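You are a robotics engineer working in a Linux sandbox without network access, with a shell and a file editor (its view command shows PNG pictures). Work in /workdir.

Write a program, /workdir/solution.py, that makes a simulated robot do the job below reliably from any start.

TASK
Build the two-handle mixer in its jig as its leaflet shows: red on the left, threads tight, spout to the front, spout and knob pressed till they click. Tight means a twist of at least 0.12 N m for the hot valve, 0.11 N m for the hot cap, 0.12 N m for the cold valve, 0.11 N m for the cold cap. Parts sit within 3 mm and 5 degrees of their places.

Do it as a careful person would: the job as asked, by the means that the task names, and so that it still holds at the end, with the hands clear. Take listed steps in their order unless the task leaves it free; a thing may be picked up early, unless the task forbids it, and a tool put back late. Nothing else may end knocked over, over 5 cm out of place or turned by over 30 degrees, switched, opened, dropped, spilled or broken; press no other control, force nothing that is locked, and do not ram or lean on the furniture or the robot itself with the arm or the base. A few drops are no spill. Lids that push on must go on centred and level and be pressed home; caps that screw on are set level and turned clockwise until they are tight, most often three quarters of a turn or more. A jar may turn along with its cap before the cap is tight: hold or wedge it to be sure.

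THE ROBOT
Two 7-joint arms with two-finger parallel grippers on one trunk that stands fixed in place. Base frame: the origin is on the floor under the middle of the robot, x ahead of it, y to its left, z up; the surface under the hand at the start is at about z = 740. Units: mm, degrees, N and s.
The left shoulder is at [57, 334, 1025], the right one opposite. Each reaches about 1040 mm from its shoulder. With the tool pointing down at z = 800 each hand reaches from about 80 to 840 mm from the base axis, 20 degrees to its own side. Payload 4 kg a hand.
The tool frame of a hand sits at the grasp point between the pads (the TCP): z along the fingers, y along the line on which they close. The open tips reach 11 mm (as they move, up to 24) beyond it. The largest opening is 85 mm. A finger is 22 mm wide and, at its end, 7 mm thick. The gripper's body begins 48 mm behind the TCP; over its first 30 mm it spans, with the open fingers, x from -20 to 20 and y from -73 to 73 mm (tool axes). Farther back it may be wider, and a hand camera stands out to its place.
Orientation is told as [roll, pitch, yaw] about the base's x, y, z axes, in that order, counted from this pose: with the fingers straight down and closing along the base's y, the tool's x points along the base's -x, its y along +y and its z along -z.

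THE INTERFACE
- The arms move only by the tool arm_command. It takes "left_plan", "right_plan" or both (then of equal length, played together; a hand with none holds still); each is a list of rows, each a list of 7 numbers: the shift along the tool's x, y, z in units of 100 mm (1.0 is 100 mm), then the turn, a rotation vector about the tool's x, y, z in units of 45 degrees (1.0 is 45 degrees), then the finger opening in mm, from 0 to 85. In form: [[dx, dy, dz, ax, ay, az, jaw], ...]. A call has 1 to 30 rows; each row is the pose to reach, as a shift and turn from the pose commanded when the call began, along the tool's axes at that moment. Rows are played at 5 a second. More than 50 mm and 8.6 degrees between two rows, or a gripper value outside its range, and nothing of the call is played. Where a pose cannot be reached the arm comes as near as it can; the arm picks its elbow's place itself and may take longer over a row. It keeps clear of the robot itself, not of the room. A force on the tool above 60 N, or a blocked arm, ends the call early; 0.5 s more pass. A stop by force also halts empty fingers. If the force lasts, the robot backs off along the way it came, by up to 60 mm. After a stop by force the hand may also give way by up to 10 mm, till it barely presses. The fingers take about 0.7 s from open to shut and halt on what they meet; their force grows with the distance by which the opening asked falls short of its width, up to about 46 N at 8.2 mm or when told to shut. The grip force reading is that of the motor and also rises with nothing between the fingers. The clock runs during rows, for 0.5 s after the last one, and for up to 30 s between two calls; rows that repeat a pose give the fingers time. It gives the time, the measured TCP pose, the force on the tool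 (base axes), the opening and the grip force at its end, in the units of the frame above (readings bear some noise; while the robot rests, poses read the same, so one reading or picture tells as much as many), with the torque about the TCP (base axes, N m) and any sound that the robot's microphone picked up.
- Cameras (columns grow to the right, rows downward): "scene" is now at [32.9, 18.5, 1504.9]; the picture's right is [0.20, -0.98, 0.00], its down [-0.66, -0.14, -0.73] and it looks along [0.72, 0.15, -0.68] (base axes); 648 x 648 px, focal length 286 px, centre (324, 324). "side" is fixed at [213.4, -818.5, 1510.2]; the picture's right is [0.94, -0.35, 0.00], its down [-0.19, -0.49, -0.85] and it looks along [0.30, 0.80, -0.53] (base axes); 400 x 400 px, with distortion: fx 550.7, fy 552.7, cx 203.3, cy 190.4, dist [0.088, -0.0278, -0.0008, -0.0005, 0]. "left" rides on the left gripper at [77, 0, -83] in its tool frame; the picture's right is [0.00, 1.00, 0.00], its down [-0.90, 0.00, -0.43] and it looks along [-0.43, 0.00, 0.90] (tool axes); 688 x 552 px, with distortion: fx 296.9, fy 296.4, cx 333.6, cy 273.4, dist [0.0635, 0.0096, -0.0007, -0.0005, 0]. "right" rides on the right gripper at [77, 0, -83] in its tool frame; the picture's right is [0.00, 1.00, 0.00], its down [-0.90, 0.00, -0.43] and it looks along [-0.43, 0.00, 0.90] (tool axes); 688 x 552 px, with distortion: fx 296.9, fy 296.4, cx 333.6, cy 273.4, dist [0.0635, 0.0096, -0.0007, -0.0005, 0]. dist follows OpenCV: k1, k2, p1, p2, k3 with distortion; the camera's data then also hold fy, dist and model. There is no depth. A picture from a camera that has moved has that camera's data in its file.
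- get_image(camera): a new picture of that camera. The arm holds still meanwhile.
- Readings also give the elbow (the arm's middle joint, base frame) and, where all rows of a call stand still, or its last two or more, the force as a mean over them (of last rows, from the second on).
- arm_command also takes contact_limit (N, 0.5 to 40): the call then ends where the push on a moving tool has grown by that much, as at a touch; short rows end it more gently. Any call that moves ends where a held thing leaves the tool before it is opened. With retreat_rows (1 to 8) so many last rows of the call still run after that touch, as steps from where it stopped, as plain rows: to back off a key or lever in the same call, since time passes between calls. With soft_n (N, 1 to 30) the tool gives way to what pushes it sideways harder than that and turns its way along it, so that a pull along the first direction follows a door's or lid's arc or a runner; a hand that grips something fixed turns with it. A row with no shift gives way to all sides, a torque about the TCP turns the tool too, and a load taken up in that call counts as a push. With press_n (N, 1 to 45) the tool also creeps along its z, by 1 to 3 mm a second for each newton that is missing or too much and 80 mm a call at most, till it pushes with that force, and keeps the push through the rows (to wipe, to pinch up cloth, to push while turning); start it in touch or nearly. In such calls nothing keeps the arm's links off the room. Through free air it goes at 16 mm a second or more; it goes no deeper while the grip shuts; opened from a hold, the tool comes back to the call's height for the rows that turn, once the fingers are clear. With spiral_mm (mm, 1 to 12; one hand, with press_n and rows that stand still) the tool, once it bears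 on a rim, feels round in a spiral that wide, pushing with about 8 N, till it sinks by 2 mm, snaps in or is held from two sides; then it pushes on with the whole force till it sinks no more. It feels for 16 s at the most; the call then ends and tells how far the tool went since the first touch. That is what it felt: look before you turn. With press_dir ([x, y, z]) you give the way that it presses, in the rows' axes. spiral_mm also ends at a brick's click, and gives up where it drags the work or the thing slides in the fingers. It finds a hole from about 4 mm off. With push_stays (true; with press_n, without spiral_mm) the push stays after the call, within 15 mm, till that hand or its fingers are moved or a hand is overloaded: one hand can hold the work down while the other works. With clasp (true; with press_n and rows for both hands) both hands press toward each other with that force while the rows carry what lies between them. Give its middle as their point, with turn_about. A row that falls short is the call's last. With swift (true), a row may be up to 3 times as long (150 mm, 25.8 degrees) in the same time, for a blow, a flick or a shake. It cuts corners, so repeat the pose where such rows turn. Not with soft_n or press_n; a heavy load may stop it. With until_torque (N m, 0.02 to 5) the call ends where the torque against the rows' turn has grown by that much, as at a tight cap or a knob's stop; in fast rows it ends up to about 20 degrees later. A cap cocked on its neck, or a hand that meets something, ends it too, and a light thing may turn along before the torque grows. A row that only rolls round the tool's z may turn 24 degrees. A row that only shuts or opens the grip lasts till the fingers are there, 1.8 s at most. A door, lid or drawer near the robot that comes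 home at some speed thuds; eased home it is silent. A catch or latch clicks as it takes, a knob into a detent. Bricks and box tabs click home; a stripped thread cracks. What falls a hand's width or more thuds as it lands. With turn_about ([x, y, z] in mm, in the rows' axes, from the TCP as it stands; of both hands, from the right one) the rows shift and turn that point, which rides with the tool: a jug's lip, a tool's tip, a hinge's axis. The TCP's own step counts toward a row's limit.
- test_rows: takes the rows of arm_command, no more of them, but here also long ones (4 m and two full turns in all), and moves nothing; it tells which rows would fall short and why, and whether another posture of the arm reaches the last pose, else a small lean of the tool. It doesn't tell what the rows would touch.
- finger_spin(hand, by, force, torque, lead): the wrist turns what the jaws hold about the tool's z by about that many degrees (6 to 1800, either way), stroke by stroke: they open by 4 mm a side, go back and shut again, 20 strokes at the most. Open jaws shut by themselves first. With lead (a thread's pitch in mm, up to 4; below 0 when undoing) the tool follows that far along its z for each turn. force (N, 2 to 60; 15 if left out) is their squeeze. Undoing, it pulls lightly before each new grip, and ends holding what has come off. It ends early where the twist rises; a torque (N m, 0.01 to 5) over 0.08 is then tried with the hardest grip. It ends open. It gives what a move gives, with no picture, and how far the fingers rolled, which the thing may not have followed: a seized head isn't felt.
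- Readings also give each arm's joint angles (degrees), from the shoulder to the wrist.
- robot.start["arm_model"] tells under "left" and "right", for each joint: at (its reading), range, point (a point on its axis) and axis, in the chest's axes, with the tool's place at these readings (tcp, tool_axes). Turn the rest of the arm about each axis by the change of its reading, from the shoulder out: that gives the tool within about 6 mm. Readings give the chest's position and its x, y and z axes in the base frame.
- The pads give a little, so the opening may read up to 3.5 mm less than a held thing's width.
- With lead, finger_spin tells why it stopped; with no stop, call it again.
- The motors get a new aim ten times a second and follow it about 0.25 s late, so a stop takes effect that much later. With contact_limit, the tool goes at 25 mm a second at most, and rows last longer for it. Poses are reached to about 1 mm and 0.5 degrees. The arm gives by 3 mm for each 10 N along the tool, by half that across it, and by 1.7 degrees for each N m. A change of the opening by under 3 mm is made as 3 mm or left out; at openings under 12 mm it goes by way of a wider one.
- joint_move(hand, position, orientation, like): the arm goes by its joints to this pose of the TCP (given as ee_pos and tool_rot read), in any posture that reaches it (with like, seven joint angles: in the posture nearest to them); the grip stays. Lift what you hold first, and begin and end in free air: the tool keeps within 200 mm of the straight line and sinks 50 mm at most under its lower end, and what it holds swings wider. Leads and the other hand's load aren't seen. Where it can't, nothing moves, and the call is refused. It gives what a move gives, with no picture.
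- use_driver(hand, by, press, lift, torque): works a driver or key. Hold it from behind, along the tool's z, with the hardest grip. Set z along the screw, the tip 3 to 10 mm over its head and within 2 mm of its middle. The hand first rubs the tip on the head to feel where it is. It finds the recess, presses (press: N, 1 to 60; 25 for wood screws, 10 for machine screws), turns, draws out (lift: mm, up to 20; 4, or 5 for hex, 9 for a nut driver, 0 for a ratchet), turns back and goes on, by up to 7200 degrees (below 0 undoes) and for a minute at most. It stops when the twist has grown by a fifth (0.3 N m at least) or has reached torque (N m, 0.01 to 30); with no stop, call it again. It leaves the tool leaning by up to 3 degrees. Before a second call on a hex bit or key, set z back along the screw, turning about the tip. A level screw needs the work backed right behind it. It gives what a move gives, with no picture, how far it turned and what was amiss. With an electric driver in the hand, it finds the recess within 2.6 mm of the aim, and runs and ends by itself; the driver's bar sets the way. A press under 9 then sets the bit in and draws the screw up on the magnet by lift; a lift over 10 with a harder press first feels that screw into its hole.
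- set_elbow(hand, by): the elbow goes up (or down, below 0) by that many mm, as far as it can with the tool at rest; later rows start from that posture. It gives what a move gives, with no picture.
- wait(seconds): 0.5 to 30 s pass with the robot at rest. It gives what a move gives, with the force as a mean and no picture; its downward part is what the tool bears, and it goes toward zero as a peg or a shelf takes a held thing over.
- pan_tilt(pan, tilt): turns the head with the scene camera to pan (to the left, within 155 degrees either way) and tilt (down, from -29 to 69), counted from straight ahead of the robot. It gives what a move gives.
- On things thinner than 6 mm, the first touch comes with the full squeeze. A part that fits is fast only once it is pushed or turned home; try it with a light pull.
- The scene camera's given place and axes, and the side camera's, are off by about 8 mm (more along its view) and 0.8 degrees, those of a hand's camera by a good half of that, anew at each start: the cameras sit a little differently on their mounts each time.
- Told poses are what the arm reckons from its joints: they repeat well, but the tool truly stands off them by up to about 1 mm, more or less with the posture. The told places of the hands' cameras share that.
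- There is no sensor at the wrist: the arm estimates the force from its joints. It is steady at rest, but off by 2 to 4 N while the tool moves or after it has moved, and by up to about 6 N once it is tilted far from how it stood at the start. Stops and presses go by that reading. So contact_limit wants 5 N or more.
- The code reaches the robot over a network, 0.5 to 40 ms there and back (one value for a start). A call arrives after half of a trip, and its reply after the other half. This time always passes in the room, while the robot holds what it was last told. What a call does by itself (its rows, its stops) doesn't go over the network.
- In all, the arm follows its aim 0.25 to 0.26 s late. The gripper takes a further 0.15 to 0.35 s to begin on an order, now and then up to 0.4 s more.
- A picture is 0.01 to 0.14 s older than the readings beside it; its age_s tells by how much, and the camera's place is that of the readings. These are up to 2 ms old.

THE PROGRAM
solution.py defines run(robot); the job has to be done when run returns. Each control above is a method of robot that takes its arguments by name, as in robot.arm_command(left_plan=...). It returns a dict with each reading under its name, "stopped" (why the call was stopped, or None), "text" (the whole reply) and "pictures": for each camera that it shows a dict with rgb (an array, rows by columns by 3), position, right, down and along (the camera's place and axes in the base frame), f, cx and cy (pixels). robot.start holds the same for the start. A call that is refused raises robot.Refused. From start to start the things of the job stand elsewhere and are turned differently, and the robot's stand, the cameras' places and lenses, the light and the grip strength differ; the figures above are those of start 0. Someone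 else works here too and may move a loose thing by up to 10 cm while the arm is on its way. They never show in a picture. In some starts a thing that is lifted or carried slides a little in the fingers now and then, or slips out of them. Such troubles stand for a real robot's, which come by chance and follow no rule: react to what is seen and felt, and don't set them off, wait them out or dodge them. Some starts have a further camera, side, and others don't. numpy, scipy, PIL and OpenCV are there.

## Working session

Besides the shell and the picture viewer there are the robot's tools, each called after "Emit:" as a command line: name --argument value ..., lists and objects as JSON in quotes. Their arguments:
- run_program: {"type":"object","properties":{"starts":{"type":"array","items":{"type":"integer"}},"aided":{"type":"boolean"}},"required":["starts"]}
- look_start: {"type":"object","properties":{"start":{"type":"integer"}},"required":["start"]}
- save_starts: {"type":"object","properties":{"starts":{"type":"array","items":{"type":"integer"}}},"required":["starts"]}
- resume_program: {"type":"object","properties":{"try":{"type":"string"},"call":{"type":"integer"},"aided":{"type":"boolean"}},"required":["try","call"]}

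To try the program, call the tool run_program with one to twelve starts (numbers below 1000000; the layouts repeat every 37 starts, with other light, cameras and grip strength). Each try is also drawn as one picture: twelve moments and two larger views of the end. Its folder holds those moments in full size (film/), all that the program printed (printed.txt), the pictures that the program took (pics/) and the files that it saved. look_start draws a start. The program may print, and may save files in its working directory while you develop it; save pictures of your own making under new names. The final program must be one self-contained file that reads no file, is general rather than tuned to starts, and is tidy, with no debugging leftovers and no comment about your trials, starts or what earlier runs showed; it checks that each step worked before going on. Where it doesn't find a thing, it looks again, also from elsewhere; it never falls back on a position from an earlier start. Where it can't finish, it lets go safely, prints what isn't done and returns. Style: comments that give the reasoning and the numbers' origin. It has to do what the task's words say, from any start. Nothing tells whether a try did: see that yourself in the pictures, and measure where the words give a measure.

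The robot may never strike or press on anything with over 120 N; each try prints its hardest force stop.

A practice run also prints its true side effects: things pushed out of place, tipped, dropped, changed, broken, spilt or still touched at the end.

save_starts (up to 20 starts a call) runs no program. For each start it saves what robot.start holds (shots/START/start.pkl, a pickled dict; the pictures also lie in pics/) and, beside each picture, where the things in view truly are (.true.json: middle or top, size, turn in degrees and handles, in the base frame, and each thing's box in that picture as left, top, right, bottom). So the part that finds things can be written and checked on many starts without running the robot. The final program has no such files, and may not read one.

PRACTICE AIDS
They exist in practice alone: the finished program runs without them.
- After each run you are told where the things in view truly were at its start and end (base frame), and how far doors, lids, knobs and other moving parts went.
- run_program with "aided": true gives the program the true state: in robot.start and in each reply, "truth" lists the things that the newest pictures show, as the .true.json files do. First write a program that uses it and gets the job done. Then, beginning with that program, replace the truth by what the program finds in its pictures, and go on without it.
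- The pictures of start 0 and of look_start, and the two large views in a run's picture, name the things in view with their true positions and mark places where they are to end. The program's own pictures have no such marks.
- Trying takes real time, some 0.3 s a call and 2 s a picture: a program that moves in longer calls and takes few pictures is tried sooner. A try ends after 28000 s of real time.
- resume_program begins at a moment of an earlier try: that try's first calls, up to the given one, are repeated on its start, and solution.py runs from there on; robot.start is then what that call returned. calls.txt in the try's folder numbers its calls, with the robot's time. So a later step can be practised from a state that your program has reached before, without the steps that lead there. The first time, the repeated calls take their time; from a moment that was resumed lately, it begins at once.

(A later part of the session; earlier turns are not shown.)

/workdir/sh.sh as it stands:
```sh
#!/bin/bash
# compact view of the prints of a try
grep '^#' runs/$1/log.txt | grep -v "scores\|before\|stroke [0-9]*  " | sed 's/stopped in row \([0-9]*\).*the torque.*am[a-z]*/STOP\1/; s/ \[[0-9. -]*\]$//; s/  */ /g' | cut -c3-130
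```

```bash
cd /workdir; for r in 3 5; do echo == $r; ./sh.sh 022_start$r | grep -A45 "plan knob" | head -48 | cut -c1-110; done; echo == 6; ./sh.sh 022_start6 | tail -22 | cut -c1-200
```

```text
== 3
plan knob True right 3.2 [ 680.2 -209.3 760.8] 0 lean 20 20
in hand [54.9 54.9] 0 [-0. -0. -0.6]
lower 7.1
spiral 0.2
measure knob 1.9 0.67 off [2.8 2.8] yaw -0.0
press 15 [ 2.6 -0.6 14.2] [-0.2 -0.9 -1. ] False
press 25 [ 2.9 -1.3 24.5] [-0.3 -1.2 -1.9] False
press 33 [ 1.6 -1.7 33.3] [-0.2 0.2 -2.3] False
press 45 [0.7 0.2 5.4] [ 1.6 -0.5 0.2] False
press 45 [ 0.8 -0.3 4.5] [ 2.6 -3. 0.5] False
measure knob 1.6 0.77 off [ 3.8 -0.4] yaw 0.0
knob: the knob didn't click
press 15 [ 2.5 -0.9 14.8] [ 0.8 -0.2 -1.5] False
press 25 [ 3.7 -0.5 24.9] [ 0. -0.9 -2.1] False
press 33 [ 4.4 -0.9 32.6] [ 0.3 -1. -2.3] False
press 45 [ 1. -0.9 6.4] [ 1.2 -2.3 0.1] False
press 45 [0.7 1.3 0.3] [ 2.8 -2.2 -5.7] False
measure knob 1.1 0.85 off [0.2 0.1] yaw 0.3
knob: the knob didn't click
press 15 [ 1.8 -1.3 14.6] [-0.1 -1. -1. ] False
press 25 [ 2.2 -1.8 23.9] [ 0.2 -1.1 -1.5] False
press 33 [ 2.6 -2.3 32.4] [-0.4 -1.4 -2.2] False
press 45 [0.2 1.8 4.8] [ 1.6 -0.4 -0. ] False
press 45 [-0.2 0.8 5.9] [ 1.7 -4.7 0.2] False
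measure knob 1.4 0.91 off [ 2. -3.1] yaw -0.1
knob: the knob didn't click
press 15 [ 0.5 -0.1 15. ] [ 0.4 -0.4 -1.2] False
press 25 [ 1.2 -1.4 24.9] [-0.1 -1.1 -1.5] False
press 33 [ 1.2 -2.1 33.3] [ 0.5 -0.3 -1.9] False
press 45 [ 0.1 -1. 6.7] [ 2.3 -2.1 0.1] False
press 45 [-0.5 0.9 5.9] [ 1.6 -3.7 0.2] False
measure knob 1.8 0.84 off [-0.3 0.6] yaw -0.0
knob: the knob didn't click
press 15 [ 0.2 1.7 14.3] [ 0. -1.1 -1.3] False
press 25 [ 0.6 0.1 25.2] [ 0.2 -0.5 -2.1] False
press 33 [ 1.1 -0.5 33. ] [ 0.3 -0.7 -2.3] False
press 45 [1.1 0. 5.2] [ 1.7 -0.8 -0. ] False
press 45 [0.3 0.1 6.9] [ 2.1 -4.9 0.2] False
measure knob 1.5 0.77 off [ 0.1 -3.7] yaw -0.1
knob: the knob didn't click
press 15 [ 2. -0.2 14.9] [ 0.1 -0.9 -1.3] False
press 25 [ 1.3 -0.1 24.9] [-0.2 -0.8 -1.8] False
press 33 [ 2. -1.7 32.5] [ 0.2 -0.8 -2.3] False
press 45 [1.1 1.4 4.4] [ 2.5 -1.8 0.3] False
press 45 [1.3 2.5 5. ] [ 3. -4.2 0.5] False
measure knob 1.1 0.85 off [ 0.9 -0.4] yaw 0.4
== 5
plan knob False right 4.6 [ 748.8 -185.9 756.7] 90 lean 0 0
lower -0.6
plan knob True right 6.1 [621. -9.7 757.6] 90 lean 30 60
in hand [85.4 85.4] 0 [-0. -0. -0.7]
lower -0.7
measure knob 1.2 0.93 off [ 0. -0.1] yaw 0.2
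press 15 [-0.1 -1.9 14.9] [ 0.4 -0.9 -1. ] False
press 25 [-0.1 -2.2 24.1] [-0.2 -0.1 -1.5] False
press 33 [ 0.6 -2.7 32.2] [ 1.3 -0.8 -2. ] False
press 45 [-0.8 -1.7 7.4] [ 1.1 -1.9 0.4] False
press 45 [-1. 0. 3.9] [ 3.6 -3.7 0.6] False
measure knob 2.5 0.79 off [ 2.9 -3.2] yaw -0.6
knob: the knob didn't click
press 15 [-0.3 -2.3 13.2] [-0.3 -1.3 -1.2] False
press 25 [ 8.2 -4.5 10.6] [ 0.8 1. -35.5] False
press 33 [ 8.4 -4.3 32.3] [ 1.1 0.2 -35.7] False
press 45 [ 2.3 -1.6 3.6] [ 3.3 -0.5 -34.7] False
press 45 [ 2.4 -2.5 4.1] [ 4.7 -1.8 -33.8] False
measure knob 1.7 0.71 off [-4.2 0. ] yaw 0.5
knob: the knob didn't click
press 15 [ 1. -1. 14.4] [ 0.5 -0.8 -1. ] False
press 25 [ 0.7 -1.8 24.3] [ 0.3 -1.5 -1.7] False
press 33 [-0.3 -2. 32.8] [ 0. -0.4 -2.1] False
press 45 [-0.8 -0.4 3.5] [ 1.8 -1.4 0.2] False
press 45 [ 0.2 -0.4 4.6] [ 2.1 -3.8 0.7] False
measure knob 2.0 0.84 off [-3. -2.4] yaw -0.1
knob: the knob didn't click
press 15 [-0.7 -1.6 14.3] [-0.2 -1.2 -1.1] False
press 25 [-0.7 -1.9 24.3] [ 0. -1. -1.6] False
press 33 [ 0.3 -3.7 31.9] [ 0.1 -1.3 -2. ] False
press 45 [-1.7 0.1 4. ] [ 1.5 -2.3 0.2] False
press 45 [0.2 0.1 3.5] [ 2.8 -3.8 0.8] False
measure knob 1.7 0.87 off [0.1 0.3] yaw 0.3
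knob: the knob didn't click
press 15 [-0.5 -1.7 14.8] [ 0.4 -0.9 -1. ] False
press 25 [ 0.9 -3. 24.5] [ 0.9 -0.9 -1.5] False
press 33 [ 1.4 -2.2 33.1] [ 0.2 -0.8 -2. ] False
press 45 [-0.7 -0.1 5.4] [ 1.7 -2. 0.1] False
press 45 [0.1 0.6 2.3] [ 3.6 -3.4 0.8] False
measure knob 0.4 0.87 off [ 2.9 -1.8] yaw -0.0
knob: the knob didn't click
press 15 [ 0.3 -0.5 15.6] [ 0.7 -0.1 -1.1] False
press 25 [ 2. -1. 23.8] [ 1.3 -1.9 -1.4] False
press 33 [ 2.4 -2.4 32.4] [-0.1 -1.1 -1.6] False
press 45 [-2.1 0.8 6.7] [ 2.4 -2.3 0.4] False
press 45 [0.7 0.5 4.8] [ 3.5 -3.2 0.6] False
measure knob 0.7 0.8 off [-3.1 2.2] yaw 0.8
knob: the knob didn't click
== 6
lower 1.1
measure hot valve 4.6 0.72 off [-0. 0.] yaw 22.8
screw hot valve left 240 0
hot valve: the right arm stopped: out of reach
screw hot valve left 240 0
hot valve: the right arm stopped: out of reach
screw hot valve left 240 0
hot valve: the right arm stopped: out of reach
screw hot valve left 240 0
hot valve: the right arm stopped: out of reach
screw hot valve left 240 0
cold valve: the right arm stopped: out of reach
cold valve: the right arm stopped: out of reach
cold valve: the right arm stopped: out of reach
cold valve: the right arm stopped: out of reach
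cold valve: the right arm stopped: out of reach
cold valve: the right arm stopped: out of reach
cold valve: the right arm stopped: out of reach
cold valve: the right arm stopped: out of reach
Traceback (most recent call last):
Stopped: gave up on the cold valve.
Not done: cold valve, hot shroud, cold shroud, hot handle, cold handle, hot cap, cold cap, rod, knob, ring, spout.
```

```bash
cd /workdir && for r in 9 14 20 25 32 13; do echo == $r; ./sh.sh 022_start$r | sed -n '/plan knob True/,/plan ring/p' | grep -v "in hand\|plan ring" | cut -c1-90 | head -14; done
```

```text
== 9
plan knob True right 6.0 [ 673. -253.4 757.4] 90 lean 50 40
lower 1.0
measure knob 1.5 0.92 off [-0. 0.] yaw 0.2
press 15 [-0.1 -1.1 14.5] [-0.4 -0.2 -1.3] False
press 25 [-0.5 -1.1 25.4] [-1. -0.5 -1.8] False
press 33 [-0.6 -0.3 33.2] [-1.2 -0.2 -2.1] False
press 45 [ 0.6 -1.5 44.7] [-0.7 -0.2 -2.4] False
press 45 [-0.2 -2.6 44.9] [ 0.4 0.2 -2.7] False
measure knob 1.7 0.82 off [0. 0.3] yaw -0.3
knob: the knob didn't click
press 15 [-0.7 -0.2 14.8] [-1.6 -1.1 -1.3] False
press 25 [ 0.2 -2.7 25.5] [-0.5 -0.5 -1.7] False
press 33 [-0.7 -1.5 33.3] [-1. 0.2 -2.3] False
press 45 [-0.5 -1. 5.4] [ 0.8 -1.9 0. ] False
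== 14
plan knob True right 5.7 [ 720.8 -273. 757.8] 90 lean 50 40
lower -0.3
measure knob 0.1 0.85 off [-0. -0.4] yaw -0.1
press 15 [ 0. -0.2 14.7] [ 0.4 1.3 -1.5] False
press 25 [ 0.4 0.1 24.7] [ 0.9 0.4 -1.7] False
press 33 [ 0. -0.4 3. ] [ 1.3 0.7 -1. ] True
measure knob 0.6 0.82 off [-0.3 -1. ] yaw 0.1
== 20
plan knob True right 3.3 [ 729.7 -258.8 759.8] 0 lean 20 20
lower -0.5
measure knob 1.7 0.61 off [ 0.1 -0.4] yaw 0.2
press 15 [-1. 0.5 14.2] [ 1.1 -0.5 -0.9] False
press 25 [-1.4 1.1 24.3] [ 0.6 -1.4 -2.1] False
press 33 [0. 3.2 0.3] [ 1.5 -0.7 0. ] False
press 45 [ 0.8 -2. 1.2] [ 3.5 -4.3 0.5] False
press 45 [-1.5 0.6 1. ] [ 4.3 -5.1 1. ] False
measure knob 2.0 0.68 off [ 1.2 -3.2] yaw 0.8
knob: the knob didn't click
press 15 [ 2.4 -1.3 13.5] [ 1.3 0.3 -0.7] False
press 25 [ 2.3 -0.1 24.7] [ 0.5 0.9 -1.9] False
press 33 [ 0.7 -0.6 2.4] [1.8 0.9 0.2] False
press 45 [-0.1 -1.1 4.2] [4.2 1. 0.6] False
== 25
plan knob True right 5.9 [621.2 38.5 758.2] 90 lean 50 40
lower -0.7
measure knob 0.5 0.9 off [0.1 0. ] yaw 0.1
press 15 [ 1.6 -0.8 13.5] [ 0.5 -0.8 -4. ] False
press 25 [ 1.2 0.5 24.3] [ 1.1 -0.6 -4.2] False
press 33 [ 3.1 0.6 33. ] [ 0.6 0.6 -4.2] False
press 45 [1.4 0.1 4.2] [ 2.2 -0.5 -2.6] False
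press 45 [ 0.1 -0.4 -0.6] [ 4.8 0.4 -5.1] False
measure knob 2.0 0.72 off [-3. 2.3] yaw 0.4
knob: the knob didn't click
press 15 [ 1.3 -0.4 15.2] [ 0. -1.3 -1.2] False
press 25 [ 0.4 -0.5 24.9] [ 1.2 -0.2 -2.1] False
press 33 [ 2.1 0.3 32.3] [ 0.6 -0.2 -2.2] False
press 45 [ 0.5 -1.4 4.8] [ 0.8 -0.1 -1. ] True
== 32
plan knob True right 5.7 [ 745.1 -279.5 758.1] 89 lean 49 40
lower -1.1
measure knob 0.6 0.89 off [-0.2 -0.1] yaw 0.1
press 15 [ 0.5 1.3 15.7] [ 0.6 -0. -1.2] False
press 25 [ 1.3 -0.3 24. ] [ 0.3 1.7 -1.5] False
press 33 [-0.4 0.8 32.2] [ 0.7 0.5 -1.8] False
press 45 [-1.3 -0.9 4.9] [2.2 1.6 0.6] False
press 45 [-1.1 -1.4 4. ] [ 3.6 3.3 -0.1] True
measure knob 0.1 0.76 off [-0.4 -0.5] yaw 0.3
== 13
plan knob True left 4.5 [ 729. -210.4 760.3] 0 lean 30 30
lower 1.1
measure knob 0.1 0.67 off [ 0.2 -0.3] yaw -0.1
press 15 [-0.6 0.1 14.4] [-0.7 -1.6 -1.5] False
press 25 [ 0.2 -1. 25.2] [ 0.4 -0.8 -2.2] False
press 33 [ 0.8 -0.9 33.1] [ 1.3 -0.1 -2.3] False
press 45 [-0.3 1.2 3.6] [ 1.7 -1.8 0.2] False
press 45 [-0.5 1.1 3.3] [ 3.4 -3.6 0.6] False
measure knob 1.5 0.82 off [ 2.8 -3.2] yaw 0.5
knob: the knob didn't click
press 15 [-0.9 -0.3 14.1] [ 1.1 -0.8 -1.6] False
press 25 [-0.7 -1.1 24.8] [ 0.4 -1.1 -2. ] False
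press 33 [ 0.1 -1.9 32.3] [ 0.4 -0.5 -2.1] False
press 45 [-1.3 -0.4 4.6] [ 1.4 -1.9 0.1] False
```

```bash
cd /workdir && ls && wc -l src/*.py zdev.py && cat mk.sh && ls runs | tail -30
```

```text
crop.py
dev.py
dry.py
e1.py
e2.py
ed.py
ex1.py
ex2.py
lg.sh
lib0.py
meas.py
mk.sh
p1.py
p2.py
p3.py
pics
runs
sh.sh
shots
solution.py
src
start0
t1.py
t10.py
t11.py
t12.py
t13.py
t14.py
t15.py
t16.py
t17.py
t18.py
t19.py
t2.py
t20.py
t21.py
t22.py
t23.py
t24.py
t25.py
t26.py
t27.py
t28.py
t29.py
t2g.py
t3.py
t30.py
t31.py
t32.py
t33.py
t34.py
t35.py
t36.py
t37.py
t4.py
t5.py
t6.py
t7.py
t8.py
t9.py
tools_truth.py
tp.py
v
zdev.py
   326 src/a_base.py
   327 src/b_vision.py
   213 src/c_arm.py
   213 src/d_scene.py
   172 src/e_search.py
   195 src/f_plan.py
   154 src/g_steps.py
   554 src/h_job.py
    52 zdev.py
  2206 total
#!/bin/bash
cat src/[a-h]_*.py zdev.py > solution.py
if [ -n "$1" ]; then echo "_RESUME=('/workdir/runs/$1/tape.pkl',$2)" >> solution.py; fi
python -c "import ast;ast.parse(open('solution.py').read())"
020_start0
020_start1
020_start11
020_start13
020_start20
020_start25
020_start26
020_start3
020_start32
020_start5
020_start6
020_start7
021_start11
021_start14
021_start20
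021_start25
021_start3
021_start32
021_start5
021_start6
021_start9
022_start13
022_start14
022_start20
022_start25
022_start3
022_start32
022_start5
022_start6
022_start9
```

```bash
cd /workdir && cat src/h_job.py
```

```text
# ------------------------------------------------------------------------------------------
# The job.
# ------------------------------------------------------------------------------------------
ATTEMPTS = 8
# Where the hands look for parts, in the work frame: the first five cover the board.
LOOKOUTS = [(-90, 250), (90, 250), (-110, 0), (-90, -250), (90, -250),
            (110, 0), (-260, 150), (-260, -150), (-100, 450), (-100, -450), (100, 450), (100, -450)]
TWIST = 0.35  # N m: the torque reading wanders by up to 0.3 while the wrist turns


class Job:
    def __init__(self, robot):
        self.readings = dict(robot.start)
        self.arms = [Arm(robot, self.readings, name) for name in ("left", "right")]
        self.scene = None
        self.busy = None      # the arm that isn't parked
        self.load = None      # what it holds, in the tool's frame
        self.origin = None    # the tool's pose and the grip with which that was taken
        self.last_seen = {}   # where each kind of part went missing
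        self.turned = {}      # how far each threaded part has been turned
        self.fast = set()     # the parts that are tight or have clicked
        self.done = []

    # Getting about.
    def go(self, arm, tool):
        if self.busy is not arm:
            self.park()
        self.busy = arm
        travel(arm, self.scene, tool, self.load)

    @staticmethod
    def parking(arm):
        return tool_pose((340, 430 * arm.side, 990), 0)

    def park(self):
        if self.busy:
            travel(self.busy, self.scene, self.parking(self.busy), self.load)
        self.busy = None

    def look_at(self, point, distance, count, arms=None, subject=None):
        views = []
        stops = viewpoints(arms or self.arms, self.scene, point, distance, count, subject)
        for arm, tool in sorted(stops, key=lambda stop: stop[0].roll(stop[1])):
            if self.busy is not arm:
                self.park()
            arm.jaw = OPEN
            self.go(arm, tool)
            views.append(arm.look())
        return views

    def look_closely(self, thing, arms=None):
        return self.look_at(thing.centre, 45 + thing.shape.radius, 2, arms, thing)

    # Finding things.
    def survey(self):
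        """Find the board with the head, then calibrate each hand's camera on it and look for
        the parts."""
        for arm in self.arms:
            arm.move(self.parking(arm))
        for pan, nod in ((0, 42), (20, 36), (-20, 36), (0, 55)):
            self.arms[0].call("pan_tilt", pan=pan, tilt=nod)
            work = find_board(View(self.arms[0].call("get_image", camera="scene")["pictures"]["scene"]))
            if work is None:
                continue
            self.scene = scene = Scene(work)
            views = []
            for arm in self.arms:
                own = self.look_at(apply(scene.work, PORT_TOP * Z), 130, 5, [arm])
                for x, y in LOOKOUTS[:5]:
                    if (y + 1) * arm.side > 0:
                        own += self.look_at(apply(scene.work, (x, y, 0)), 200, 2, [arm])
                fit = calibrate(arm, scene, own)
                print("calibrated", arm.name, round(fit, 2), scene.work[:3, 3])  # DEV
                if fit < 0.45:  # a true fit gives 0.55 or more
                    break
                views += own
            else:
                search(self.missing(), scene, views)
                print("missing", self.missing())  # DEV
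                return
            self.park()
        raise Trouble("the board wasn't found")

    def missing(self):
        kinds = [step.kind for step in STEPS if step.name not in self.scene.mounted]
        for thing in self.scene.loose:
            kinds.remove(thing.kind)
        return kinds

    def lose(self, part, point):
        self.scene.loose = [thing for thing in self.scene.loose if thing.tag is not part.tag]
        self.last_seen[part.kind] = point

    def find(self, step):
        """The part for the step. One that isn't known is sought where it was last, then all over."""
        scene, views = self.scene, []
        last = self.last_seen.get(step.kind, scene.work[:3, 3]) * [1, 1, 0] + scene.work[2, 3] * Z
        places = sorted(apply(scene.work, np.c_[LOOKOUTS, np.zeros(len(LOOKOUTS))]),
                        key=lambda place: np.linalg.norm(place - last))
        for place, count in [(last, 3)] + [(place, 2) for place in places]:
            if step.kind not in self.missing():
                break
            views += self.look_at(place, 190, count)
            for thing in list(scene.loose):
                near = views_of(thing.sample, views, scene.things(thing), 3)
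                if len(near) > 1 and likeness(refine(thing, near), near, scene.things()) < LIKELY / 2:
                    self.lose(thing, thing.centre)
            self.seek_on_seat(step, views)
            if step.name in scene.mounted:
                return None
            search(self.missing(), scene, views)
        parts = [thing for thing in scene.loose if thing.kind == step.kind]
        if not parts:
            raise Trouble(f"the {step.name} wasn't found")
        return max(parts, key=lambda part: np.sign(step.y) * part.centre[1])

    def seated(self, step):
        """The step's mounted part, in the base frame."""
        return self.scene.placed(self.scene.mounted[step.name])[0]

    def on_seat(self, step, views, heights):
        """The step's part fitted over its seat from these heights above home, how far above home
        it is, and its likeness."""
        scene, others = self.scene, self.scene.things()
        part = self.seated(step) if step.name in scene.mounted else Thing(step.kind, None)
        leans = [np.eye(4)]
        if step.kind in ("rod", "knob"):
            leans += [turned_about(ROD_PIVOT, apply(turned(Z, side), X), ROD_LEAN)
                      for side in range(0, 360, 45)]
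        poses = [scene.work @ lean @ shifted(step.x, step.y, step.home + height) @ spin
                 for lean in leans for height in heights
                 for spin in spins(step.kind, PERIOD.get(step.kind, 0))]
        poses.sort(key=lambda pose: -agreement(part.at(pose), views, others))
        play = 0.5 if step.kind in ("rod", "knob", "spout") else 0.1
        part = best_fit(part, poses[:4], views, others, spread=(play, play, 2, 2 * play, 2 * play, 5))
        return part, part.pose[2, 3] - scene.work[2, 3] - step.home, likeness(part, views, others)

    def seek_on_seat(self, step, views):
        """A part that was let go over its seat may have got there, or be stuck on the way."""
        seat = Thing(step.kind, self.scene.work @ shifted(step.x, step.y, step.home))
        views = views_of(seat.sample[seat.sample[:, 2] > seat.centre[2]], views, [], 3)
        if len(views) > 1:
            part, height, score = self.on_seat(step, views, np.arange(0, step.entry - step.home + 3, 3))
            if score > 1.2 * LIKELY and height < step.proud + 2:
                self.mount(step, part)
            elif score > 1.2 * LIKELY:
                self.scene.loose.append(part)

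    def mount(self, step, part):
        """Note the part as sitting on its seat. Only rod, knob and spout have play to lean."""
        seen = inv(self.scene.work) @ part.pose
        height = step.home + step.proud * (step.name not in self.fast)
        pose = shifted(step.x, step.y, height) @ turned(Z, heading(seen[:3, 0]))
        if step.kind in ("rod", "knob"):
            top = apply(seen, part.shape.high[2] * Z)
            lean = turned_about(ROD_PIVOT, rotation_vector(swing(Z, top - ROD_PIVOT)))
            pose = lean @ pose
            if step.kind == "knob":
                self.scene.mounted["rod"].pose = lean @ shifted(step.x, step.y, ROD_FOOT)
        elif step.kind == "spout":
            pose = raised(seen, height - seen[2, 3])
        self.scene.mounted[step.name] = part.at(pose)

    def measure(self, step, views=None):
        """Refit a mounted part, from near by if the views leave a doubt. Returns how far above
        home it is."""
        for views in (views, None):
            views = views or self.look_closely(self.seated(step))
            track(self.scene, views)
            part, height, score = self.on_seat(step, views, {0, step.proud})
            print("measure", step.name, round(height, 1), round(score, 2), "off", apply(inv(self.scene.work), part.centre)[:2] - (step.x, step.y), "yaw", round(heading(part.pose[:3, 0]), 1), self.scene.work[:2, 3])  # DEV
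            if score > 0.7 * LIKELY and height < step.proud + 2.5:
                self.mount(step, part)
                return height
        del self.scene.mounted[step.name]
        self.lose(part, part.centre)
        raise Trouble(f"the {step.name} isn't on its seat")

    # Carrying.
    def bring(self, step, part):
        """Take the part to its seat, or to where it can be taken better."""
        scene = self.scene
        plan, _ = plan_step(self.arms, scene, part, step, self.arms)
        views = self.look_closely(part, plan and [plan.arm])
        self.last_seen[part.kind] = part.centre
        part = relocate(part, scene, views)
        if not part:
            raise Trouble(f"the {step.name} isn't where it was")
        arm = self.busy
        plan, direct = plan_step(self.arms, scene, part, step, [arm])
        if not plan:
            raise Trouble(f"the hands can't get at the {step.name}")
        print("plan", step.name, direct, arm.name, round(plan.cost, 1), part.centre, round(tilt(part.pose)), "lean", round(angle((plan.take @ plan.grasp)[:3, 2], -Z)), round(angle((plan.put @ plan.grasp)[:3, 2], -Z)))  # DEV
        goal = self.pick(part, plan, views)
        if direct:
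            self.insert(step, plan, goal)
        else:
            self.set_down(arm, plan.put @ plan.grasp, plan.grip)

    @staticmethod
    def reach_in(arm, tool):
        """The last of the way to a grasp. A touch just short of it is the table under the tips."""
        arm.move(backed_off(tool, 22))
        short = arm.feel(tool)
        if short > 3.5:
            raise Trouble("something is in the fingers' way")
        if short > 1.2:
            arm.move(backed_off(arm.aim, 1))

    @staticmethod
    def grasp(arm, grip, name, jaw=0):
        arm.grip(jaw)
        if not grip.narrow - 3.5 < arm.gap < grip.wide + 2:  # the pads give by up to 3.5 mm
            raise Trouble(f"the {name} isn't between the fingers")

    def let_go(self, arm, grip):
        """Open well clear of the part, as far as its neighbours allow, and back away."""
        points = self.scene.obstacles()

        def roomy(boxes):
            return floor_clearance(self.scene, arm.pose, boxes) > 2 and all(
                hand_clearance(backed_off(arm.pose, back), boxes[:4], points) > 5
                for back in (0, 15, 30, APPROACH))

        openings = [grip.wide + more for more in (24, 18, 13) if roomy(hand_boxes(grip.wide + more))]
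        arm.grip(max(openings + [grip.wide + grip.play]))
        arm.move(backed_off(arm.aim, APPROACH), 15)

    def pick(self, part, plan, views):
        """Take the part and lift it. Returns the pose that the plan is to give it."""
        scene, arm, grip = self.scene, plan.arm, plan.grip
        arm.jaw = grip.wide + grip.play
        self.go(arm, backed_off(plan.take @ plan.grasp, APPROACH))
        view, others = arm.look(), scene.things(part)
        seen = settled(refine(part, views + [view], others, (2, 2, 2, 2, 2, 2), (3, 2, 1.5)))
        fit = agreement(refine(seen, [view], others, (0.3,) * 6, (3, 2)), [view], others)
        print("  before", round(fit, 2), seen.centre - part.centre)  # DEV
        self.lose(part, part.centre)
        if fit < 0.12:  # bare board gives about 0.05
            raise Trouble(f"the {part.kind} has been moved")
        tool = seen.pose @ inv(part.pose) @ plan.take @ plan.grasp
        self.reach_in(arm, tool)
        self.grasp(arm, grip, part.kind)
        x, _, z = (inv(arm.pose) @ tool)[:3, 3]
        held = inv(plan.take @ plan.grasp) @ part.pose
        if part.kind == "handle":  # its arms centre it on the pads
            x = 0
        if grip is VALVE_GRIP:  # the pads turn the hexagon to their liking
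            held = inv(plan.grasp) @ turned(Z, 30 if arm.gap < 24 else 0)
        self.load, self.origin = part.at(shifted(x, 0, z) @ held), (tool, grip)
        arm.move(raised(arm.aim, LIFT), 12)
        return plan.put @ plan.grasp @ held

    def sight_load(self, arm, view):
        """Refit the held part. Between the pads it can only slide down and swing."""
        part, others = self.load.at(arm.pose @ self.load.pose), self.scene.things()
        closing = arm.pose[:3, 1]
        axes = turned(Z, heading(closing) - 90)
        poses = [turned_about(arm.pose[:3, 3], closing, swung) @ raised(part.pose, -slid)
                 for slid in (0, 3, 6) for swung in (0, -3, 3)]
        poses.sort(key=lambda pose: -agreement(part.at(pose), [view], others))
        spread = (0.1, 0.1, 1, 0.1, 1, 0.5 if part.kind == "spout" else 0.01)
        fits = [best_fit(part, starts, [view], others, spread=spread, axes=axes)
                for starts in ([part.pose], poses[:2])]
        scores = [agreement(fit, [view], others) for fit in fits]
        slid = int(scores[1] > 1.15 * scores[0])  # one picture tells little along its line of sight
        print("  in hand", np.array(scores) * 100, slid, apply(inv(axes), fits[slid].pose[:3, 3] - part.pose[:3, 3]), rotation_vector(inv(axes) @ fits[slid].pose @ inv(part.pose) @ axes))  # DEV
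        if scores[slid] > 0.4:  # a poorer fit errs more than the grasp does
            part = fits[slid]
            self.load = part.at(inv(arm.pose) @ part.pose)
        return part

    @staticmethod
    def lower(arm, tool, near=3.5, round_by=4):
        """Feel down to this pose or a little beyond, and round the rim if that is in the way.
        Returns whether the tool ends near the pose."""
        at_rest = arm.push
        short = arm.feel(raised(tool, -2)) - 2
        print("  lower", round(short, 1))  # DEV
        if short > near:
            arm.spiral(round_by)
            arm.ease(at_rest)
            short = arm.feel(raised(arm.aim, tool[2, 3] - 2 - arm.aim[2, 3])) - 2
            print("  spiral", round(short, 1), arm.pose[:3, 3] - tool[:3, 3])  # DEV
        arm.ease(at_rest)
        return short <= near

    def insert(self, step, plan, goal):
        """Lower the held part onto its seat, let go, and look that it is there."""
        scene, arm = self.scene, plan.arm
        goal, as_taken = inv(scene.work) @ goal, self.load.pose
        depth = step.entry - goal[2, 3]
        near = np.clip(depth - 13, 3.5, 16)  # a part that is 13 mm on slides the rest by itself
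        for again in (False, True):
            self.go(arm, raised(scene.work @ goal, depth + HOVER) @ inv(self.load.pose))
            view = arm.look()
            track(scene, [view], [self.sight_load(arm, view)])
            seat = scene.work @ goal
            # The knob is aimed at the leaning rod's tip. If it misses, it drags the rod along;
            # circled round the guide's axis, more widely than the rod can lean, it finds the tip.
            if step.kind == "knob" and not again and not _NOMINAL:
                tip = apply(scene.work @ scene.mounted["rod"].pose, SHAPES["rod"].high[2] * Z)
                seat = shifted(*(tip - seat[:3, 3])[:2]) @ seat
            tool = seat @ inv(self.load.pose)
            arm.move(raised(tool, depth + 6))
            # The picture may err about a slide in the fingers, so the hand has to get as low as
            # it would without one.
            slid = max((tool @ as_taken)[2, 3] - seat[2, 3], 0)
            if self.lower(arm, raised(tool, -slid), near, 7 if step.kind == "knob" else 4):
                break
            arm.move(raised(arm.aim, tool[2, 3] + depth + HOVER - arm.aim[2, 3]), 12)
        else:
            raise Trouble(f"the {step.name} won't go in")
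        part, self.load = self.load, None
        self.mount(step, part.at(scene.work @ shifted(step.x, step.y, step.home)
                                 @ turned(Z, heading(goal[:3, 0]))))
        self.let_go(arm, plan.grip)
        self.measure(step, None if step.kind in ("rod", "spout") else [arm.look()])

    def set_down(self, arm, tool, grip):
        self.go(arm, raised(tool, LIFT))
        self.lower(arm, tool, 7)
        part, self.load = self.load, None
        self.last_seen[part.kind] = apply(arm.pose, part.centre)
        self.let_go(arm, grip)

    def recover(self):
        """Leave the hand empty and in free air. A part that it still holds goes back to where it
        was taken or, failing that, straight down."""
        arm = self.busy
        if self.load and arm.gap > 2.5:
            with suppress(Trouble):
                arm.move(arm.drawn_in(raised(arm.aim, 20)), 10)
                return self.set_down(arm, *self.origin)
        if self.load and arm.gap > 2.5:
            with suppress(Trouble):
                arm.feel(raised(arm.aim, TABLE_TOP - arm.aim[2, 3]))
        if self.load:
            self.last_seen[self.load.kind], self.load = arm.pose[:3, 3], None
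        if arm:
            with suppress(Trouble):
                arm.grip(max(arm.jaw, arm.gap + 14))
                arm.move(arm.drawn_in(backed_off(arm.aim, APPROACH)), 10)

    # Making parts fast.
    def screw(self, step):
        """Turn the part clockwise, stroke by stroke, till the thread's end stops it."""
        scene, grip = self.scene, GRIPS[step.kind][0]
        part = scene.mounted[step.name]
        hexagon = grip is VALVE_GRIP
        home = shifted(step.x, step.y, step.home) @ turned(Z, heading(part.pose[:3, 0]))
        arm, grasp, stroke = plan_turning(
            self.arms, scene, part.at(scene.work @ home), grip,
            range(30, 360, 60) if hexagon else range(0, 360, 20), 60 if hexagon else 10, 300)
        print("screw", step.name, arm.name, stroke, round(angle(grasp[:3, 2], -Z)))  # DEV
        opening, length = grip.wide + grip.play, 360 * step.proud / step.pitch
        total, stops = self.turned.get(step.name, 0), []
        most = max(total, length) + 360

        def tool(turn, total):
            height = max(1 - total / length, 0) * step.proud
            return raised(scene.work @ home, height) @ turned(Z, -turn) @ grasp

        def between(start, end):
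            return np.linspace(start, end, int(abs(end - start) / ROW_TURN) + 2)[1:]

        def twist(start, end, **options):
            """Returns how far into the stroke the hand got, and whether the torque stopped it."""
            stopped = arm.play([tool(turn, total + turn) for turn in between(start, end)], **options)
            if stopped and "torque" not in stopped:
                raise Trouble(f"the {arm.name} arm stopped: {stopped}")
            across = (inv(scene.work @ home) @ arm.pose @ inv(grasp))[:3, 0]
            print("  stroke", round(total + wrap(-heading(across) - stroke / 2) + stroke / 2), "stopped" if stopped else "", arm.gap)  # DEV
            return wrap(-heading(across) - stroke / 2) + stroke / 2, bool(stopped)

        def valve_stroke():
            """A tight valve's corners pry the fingers apart, which takes 0.22 N m or more: a
            squeeze of 20 N on 11 mm. Near the thread's end the hand goes in short bits, lest the
            pads jump a corner."""
            self.grasp(arm, grip, step.name, grip.narrow - 5)
            width, made, stopped, free_run = arm.gap, 0, False, length - 20 - total
            while made < stroke - 3 and arm.gap < width + 1:
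                width = min(width, arm.gap)
                if made < free_run - 10 and not stopped:
                    made, stopped = twist(made, min(free_run, stroke), until_torque=TWIST)
                else:
                    made, stopped = twist(made, min(made + 10, stroke))
            return made, arm.gap >= width + 1

        def cap_stroke():
            """The joints' friction may end a turn too, but not three times in a row."""
            self.grasp(arm, grip, step.name)
            made = 0
            while made < stroke - 5:
                made, stopped = twist(made, stroke, until_torque=TWIST)
                stops.extend([total + made] * stopped)
                if len(stops) > 2 and stops[-1] - stops[-3] < 70:
                    return made, True
            return made, False

        def next_stroke(made):
            arm.grip(opening)
            arm.follow([tool(turn, total) for turn in between(made, 0)])

        arm.jaw = opening
        self.go(arm, backed_off(tool(0, total), APPROACH))
        track(scene, [arm.look()])
        self.reach_in(arm, tool(0, total))
        while True:
            made, tight = valve_stroke() if hexagon else cap_stroke()
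            total = self.turned[step.name] = total + made
            if tight or total > most:
                break
            next_stroke(made)
        if tight and not hexagon:
            # A stopped hand swings back a little and may undo the cap or the valve under it, so
            # the last turn runs its course. The pads slip at about 0.3 N m: well over what is
            # asked, and too little to harm a thread.
            next_stroke(made)
            self.grasp(arm, grip, step.name)
            twist(0, 30)
        arm.grip(opening)
        arm.move(backed_off(arm.aim, APPROACH), 15)
        # If the stop didn't come where the thread ends, the part's height has to tell.
        if not (tight and abs(total - length) < 120) and self.measure(step) > 1.2:
            raise Trouble(f"the {step.name} isn't tight")
        self.fast.add(step.name)
        self.mount(step, self.seated(step))

    def click(self, step, arm):
        """Press harder and harder till the click is heard."""
        at_rest, point = arm.push, apply(arm.pose, tip_reach(arm.gap) * Z)
        for force in (15, 25, 33, 45, 45):
            if not self.readings.get("clicked"):
                arm.press(force, point)
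                print("  press", force, arm.reading("ft_force"), apply(arm.pose, tip_reach(arm.gap) * Z) - point, self.readings.get("clicked"))  # DEV
        arm.ease(at_rest)
        if self.readings.get("clicked"):
            self.fast.add(step.name)

    def press_knob(self, step):
        """With the shut fingertips: pads that grip it would slip along it."""
        arm, tool = plan_knob_press(self.arms, self.scene, self.seated(step))
        arm.jaw = 0
        self.go(arm, raised(tool, 25))
        arm.move(raised(tool, 8))
        arm.feel(raised(tool, -3))
        self.click(step, arm)
        arm.move(raised(arm.aim, LIFT), 15)
        self.measure(step)
        if step.name in self.fast:
            self.stand_up_rod(step)

    def stand_up_rod(self, step):
        """If the rod leans, bring it upright by its knob, where a hand can get at that."""
        for _ in range(2):
            knob = self.seated(step)
            home = self.scene.work @ shifted(step.x, step.y, step.home)
            upright = turned_about(apply(self.scene.work, ROD_PIVOT),
                                   rotation_vector(swing(knob.pose[:3, 2], Z)))
            plan = tilt(knob.pose) > ROD_LEAN / 2 and plan_move(
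                self.arms, self.scene, knob, Berths(spun(home, range(0, 360, 10)), 0, 1))
            if not plan:
                return
            arm, grip, tool = plan.arm, plan.grip, plan.take @ plan.grasp
            print("stand up", arm.name, round(plan.cost, 1), round(tilt(knob.pose), 1), "lean", round(angle(tool[:3, 2], -Z)))  # DEV
            arm.jaw = grip.wide + grip.play
            self.go(arm, backed_off(tool, APPROACH))
            self.reach_in(arm, tool)
            self.grasp(arm, grip, step.name, grip.narrow - 3)
            arm.move(upright @ tool, 2)
            self.mount(step, knob.at(home))
            self.let_go(arm, grip)
            self.measure(step)

    def press_spout(self, step):
        """Held from above at the start of its bend, the spout follows the hand's turn and is
        pressed along its axis. It is turned to the front first: once home it is stiff."""
        scene, spout, grip = self.scene, self.seated(step), SPOUT_TOP_GRIP
        front = scene.work @ shifted(step.x, step.y, step.home + step.proud) @ turned(Z, 180)
        off = self.swivel(step)
        arm, grasp = plan_spout_press(self.arms, scene, spout, (front, front @ turned(Z, off)))
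        print("spout", arm.name, round(off), round(angle(grasp[:3, 2], -Z)))  # DEV
        arm.jaw = grip.wide + grip.play
        tool = front @ turned(Z, off) @ grasp
        self.go(arm, backed_off(tool, APPROACH))
        self.reach_in(arm, tool)
        self.grasp(arm, grip, step.name)
        arm.follow([front @ turned(Z, turn) @ grasp
                    for turn in np.linspace(off, 0, int(abs(off) / 5) + 2)[1:]])
        self.mount(step, spout.at(front))
        self.click(step, arm)
        self.let_go(arm, grip)
        self.measure(step)
        if abs(self.swivel(step)) > 3:
            raise Trouble("the spout doesn't point to the front")

    def swivel(self, step):
        return wrap(heading(self.scene.mounted[step.name].pose[:3, 0]) - 180)

    def install(self, step):
        self.readings["clicked"] = False
        for _ in range(ATTEMPTS):
            try:
                part = step.name not in self.scene.mounted and self.find(step)
                if part:
                    self.bring(step, part)
                if step.name not in self.scene.mounted:
                    continue
                if step.pitch:
                    self.screw(step)
                if step.clicks:
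                    (self.press_knob if step.kind == "knob" else self.press_spout)(step)
                    if step.name not in self.fast:
                        raise Trouble(f"the {step.name} didn't click")
                self.done.append(step.name)
                return
            except Trouble as trouble:
                print(f"{step.name}: {trouble}")
                self.recover()
        raise Trouble(f"gave up on the {step.name}")

    def inspect(self):
        """A last look at all that shows of the mixer; the valves are under their shrouds."""
        views = self.look_at(apply(self.scene.work, 110 * Z), 130, 4)
        for step in STEPS[2:]:
            try:
                self.measure(step, views)
                if step.kind == "knob":  # the spout's click may have toppled the rod
                    self.stand_up_rod(step)
            except Trouble as trouble:
                print(f"{step.name}: {trouble}")
                self.recover()
            if step.name not in self.scene.mounted:
                self.done.remove(step.name)


def run(robot):
    job = Job(robot)
    try:
        job.survey()
        for step in STEPS:
            job.install(step)
        job.inspect()
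    except Exception as trouble:  # whatever it is, the hands are to let go
        print(__import__("traceback").format_exc())  # DEV
        print(f"Stopped: {trouble}.")
        job.recover()
    with suppress(Trouble):
        job.park()
    left = [step.name for step in STEPS if step.name not in job.done]
    print(f"Not done: {', '.join(left)}." if left else "The mixer is built.")
```

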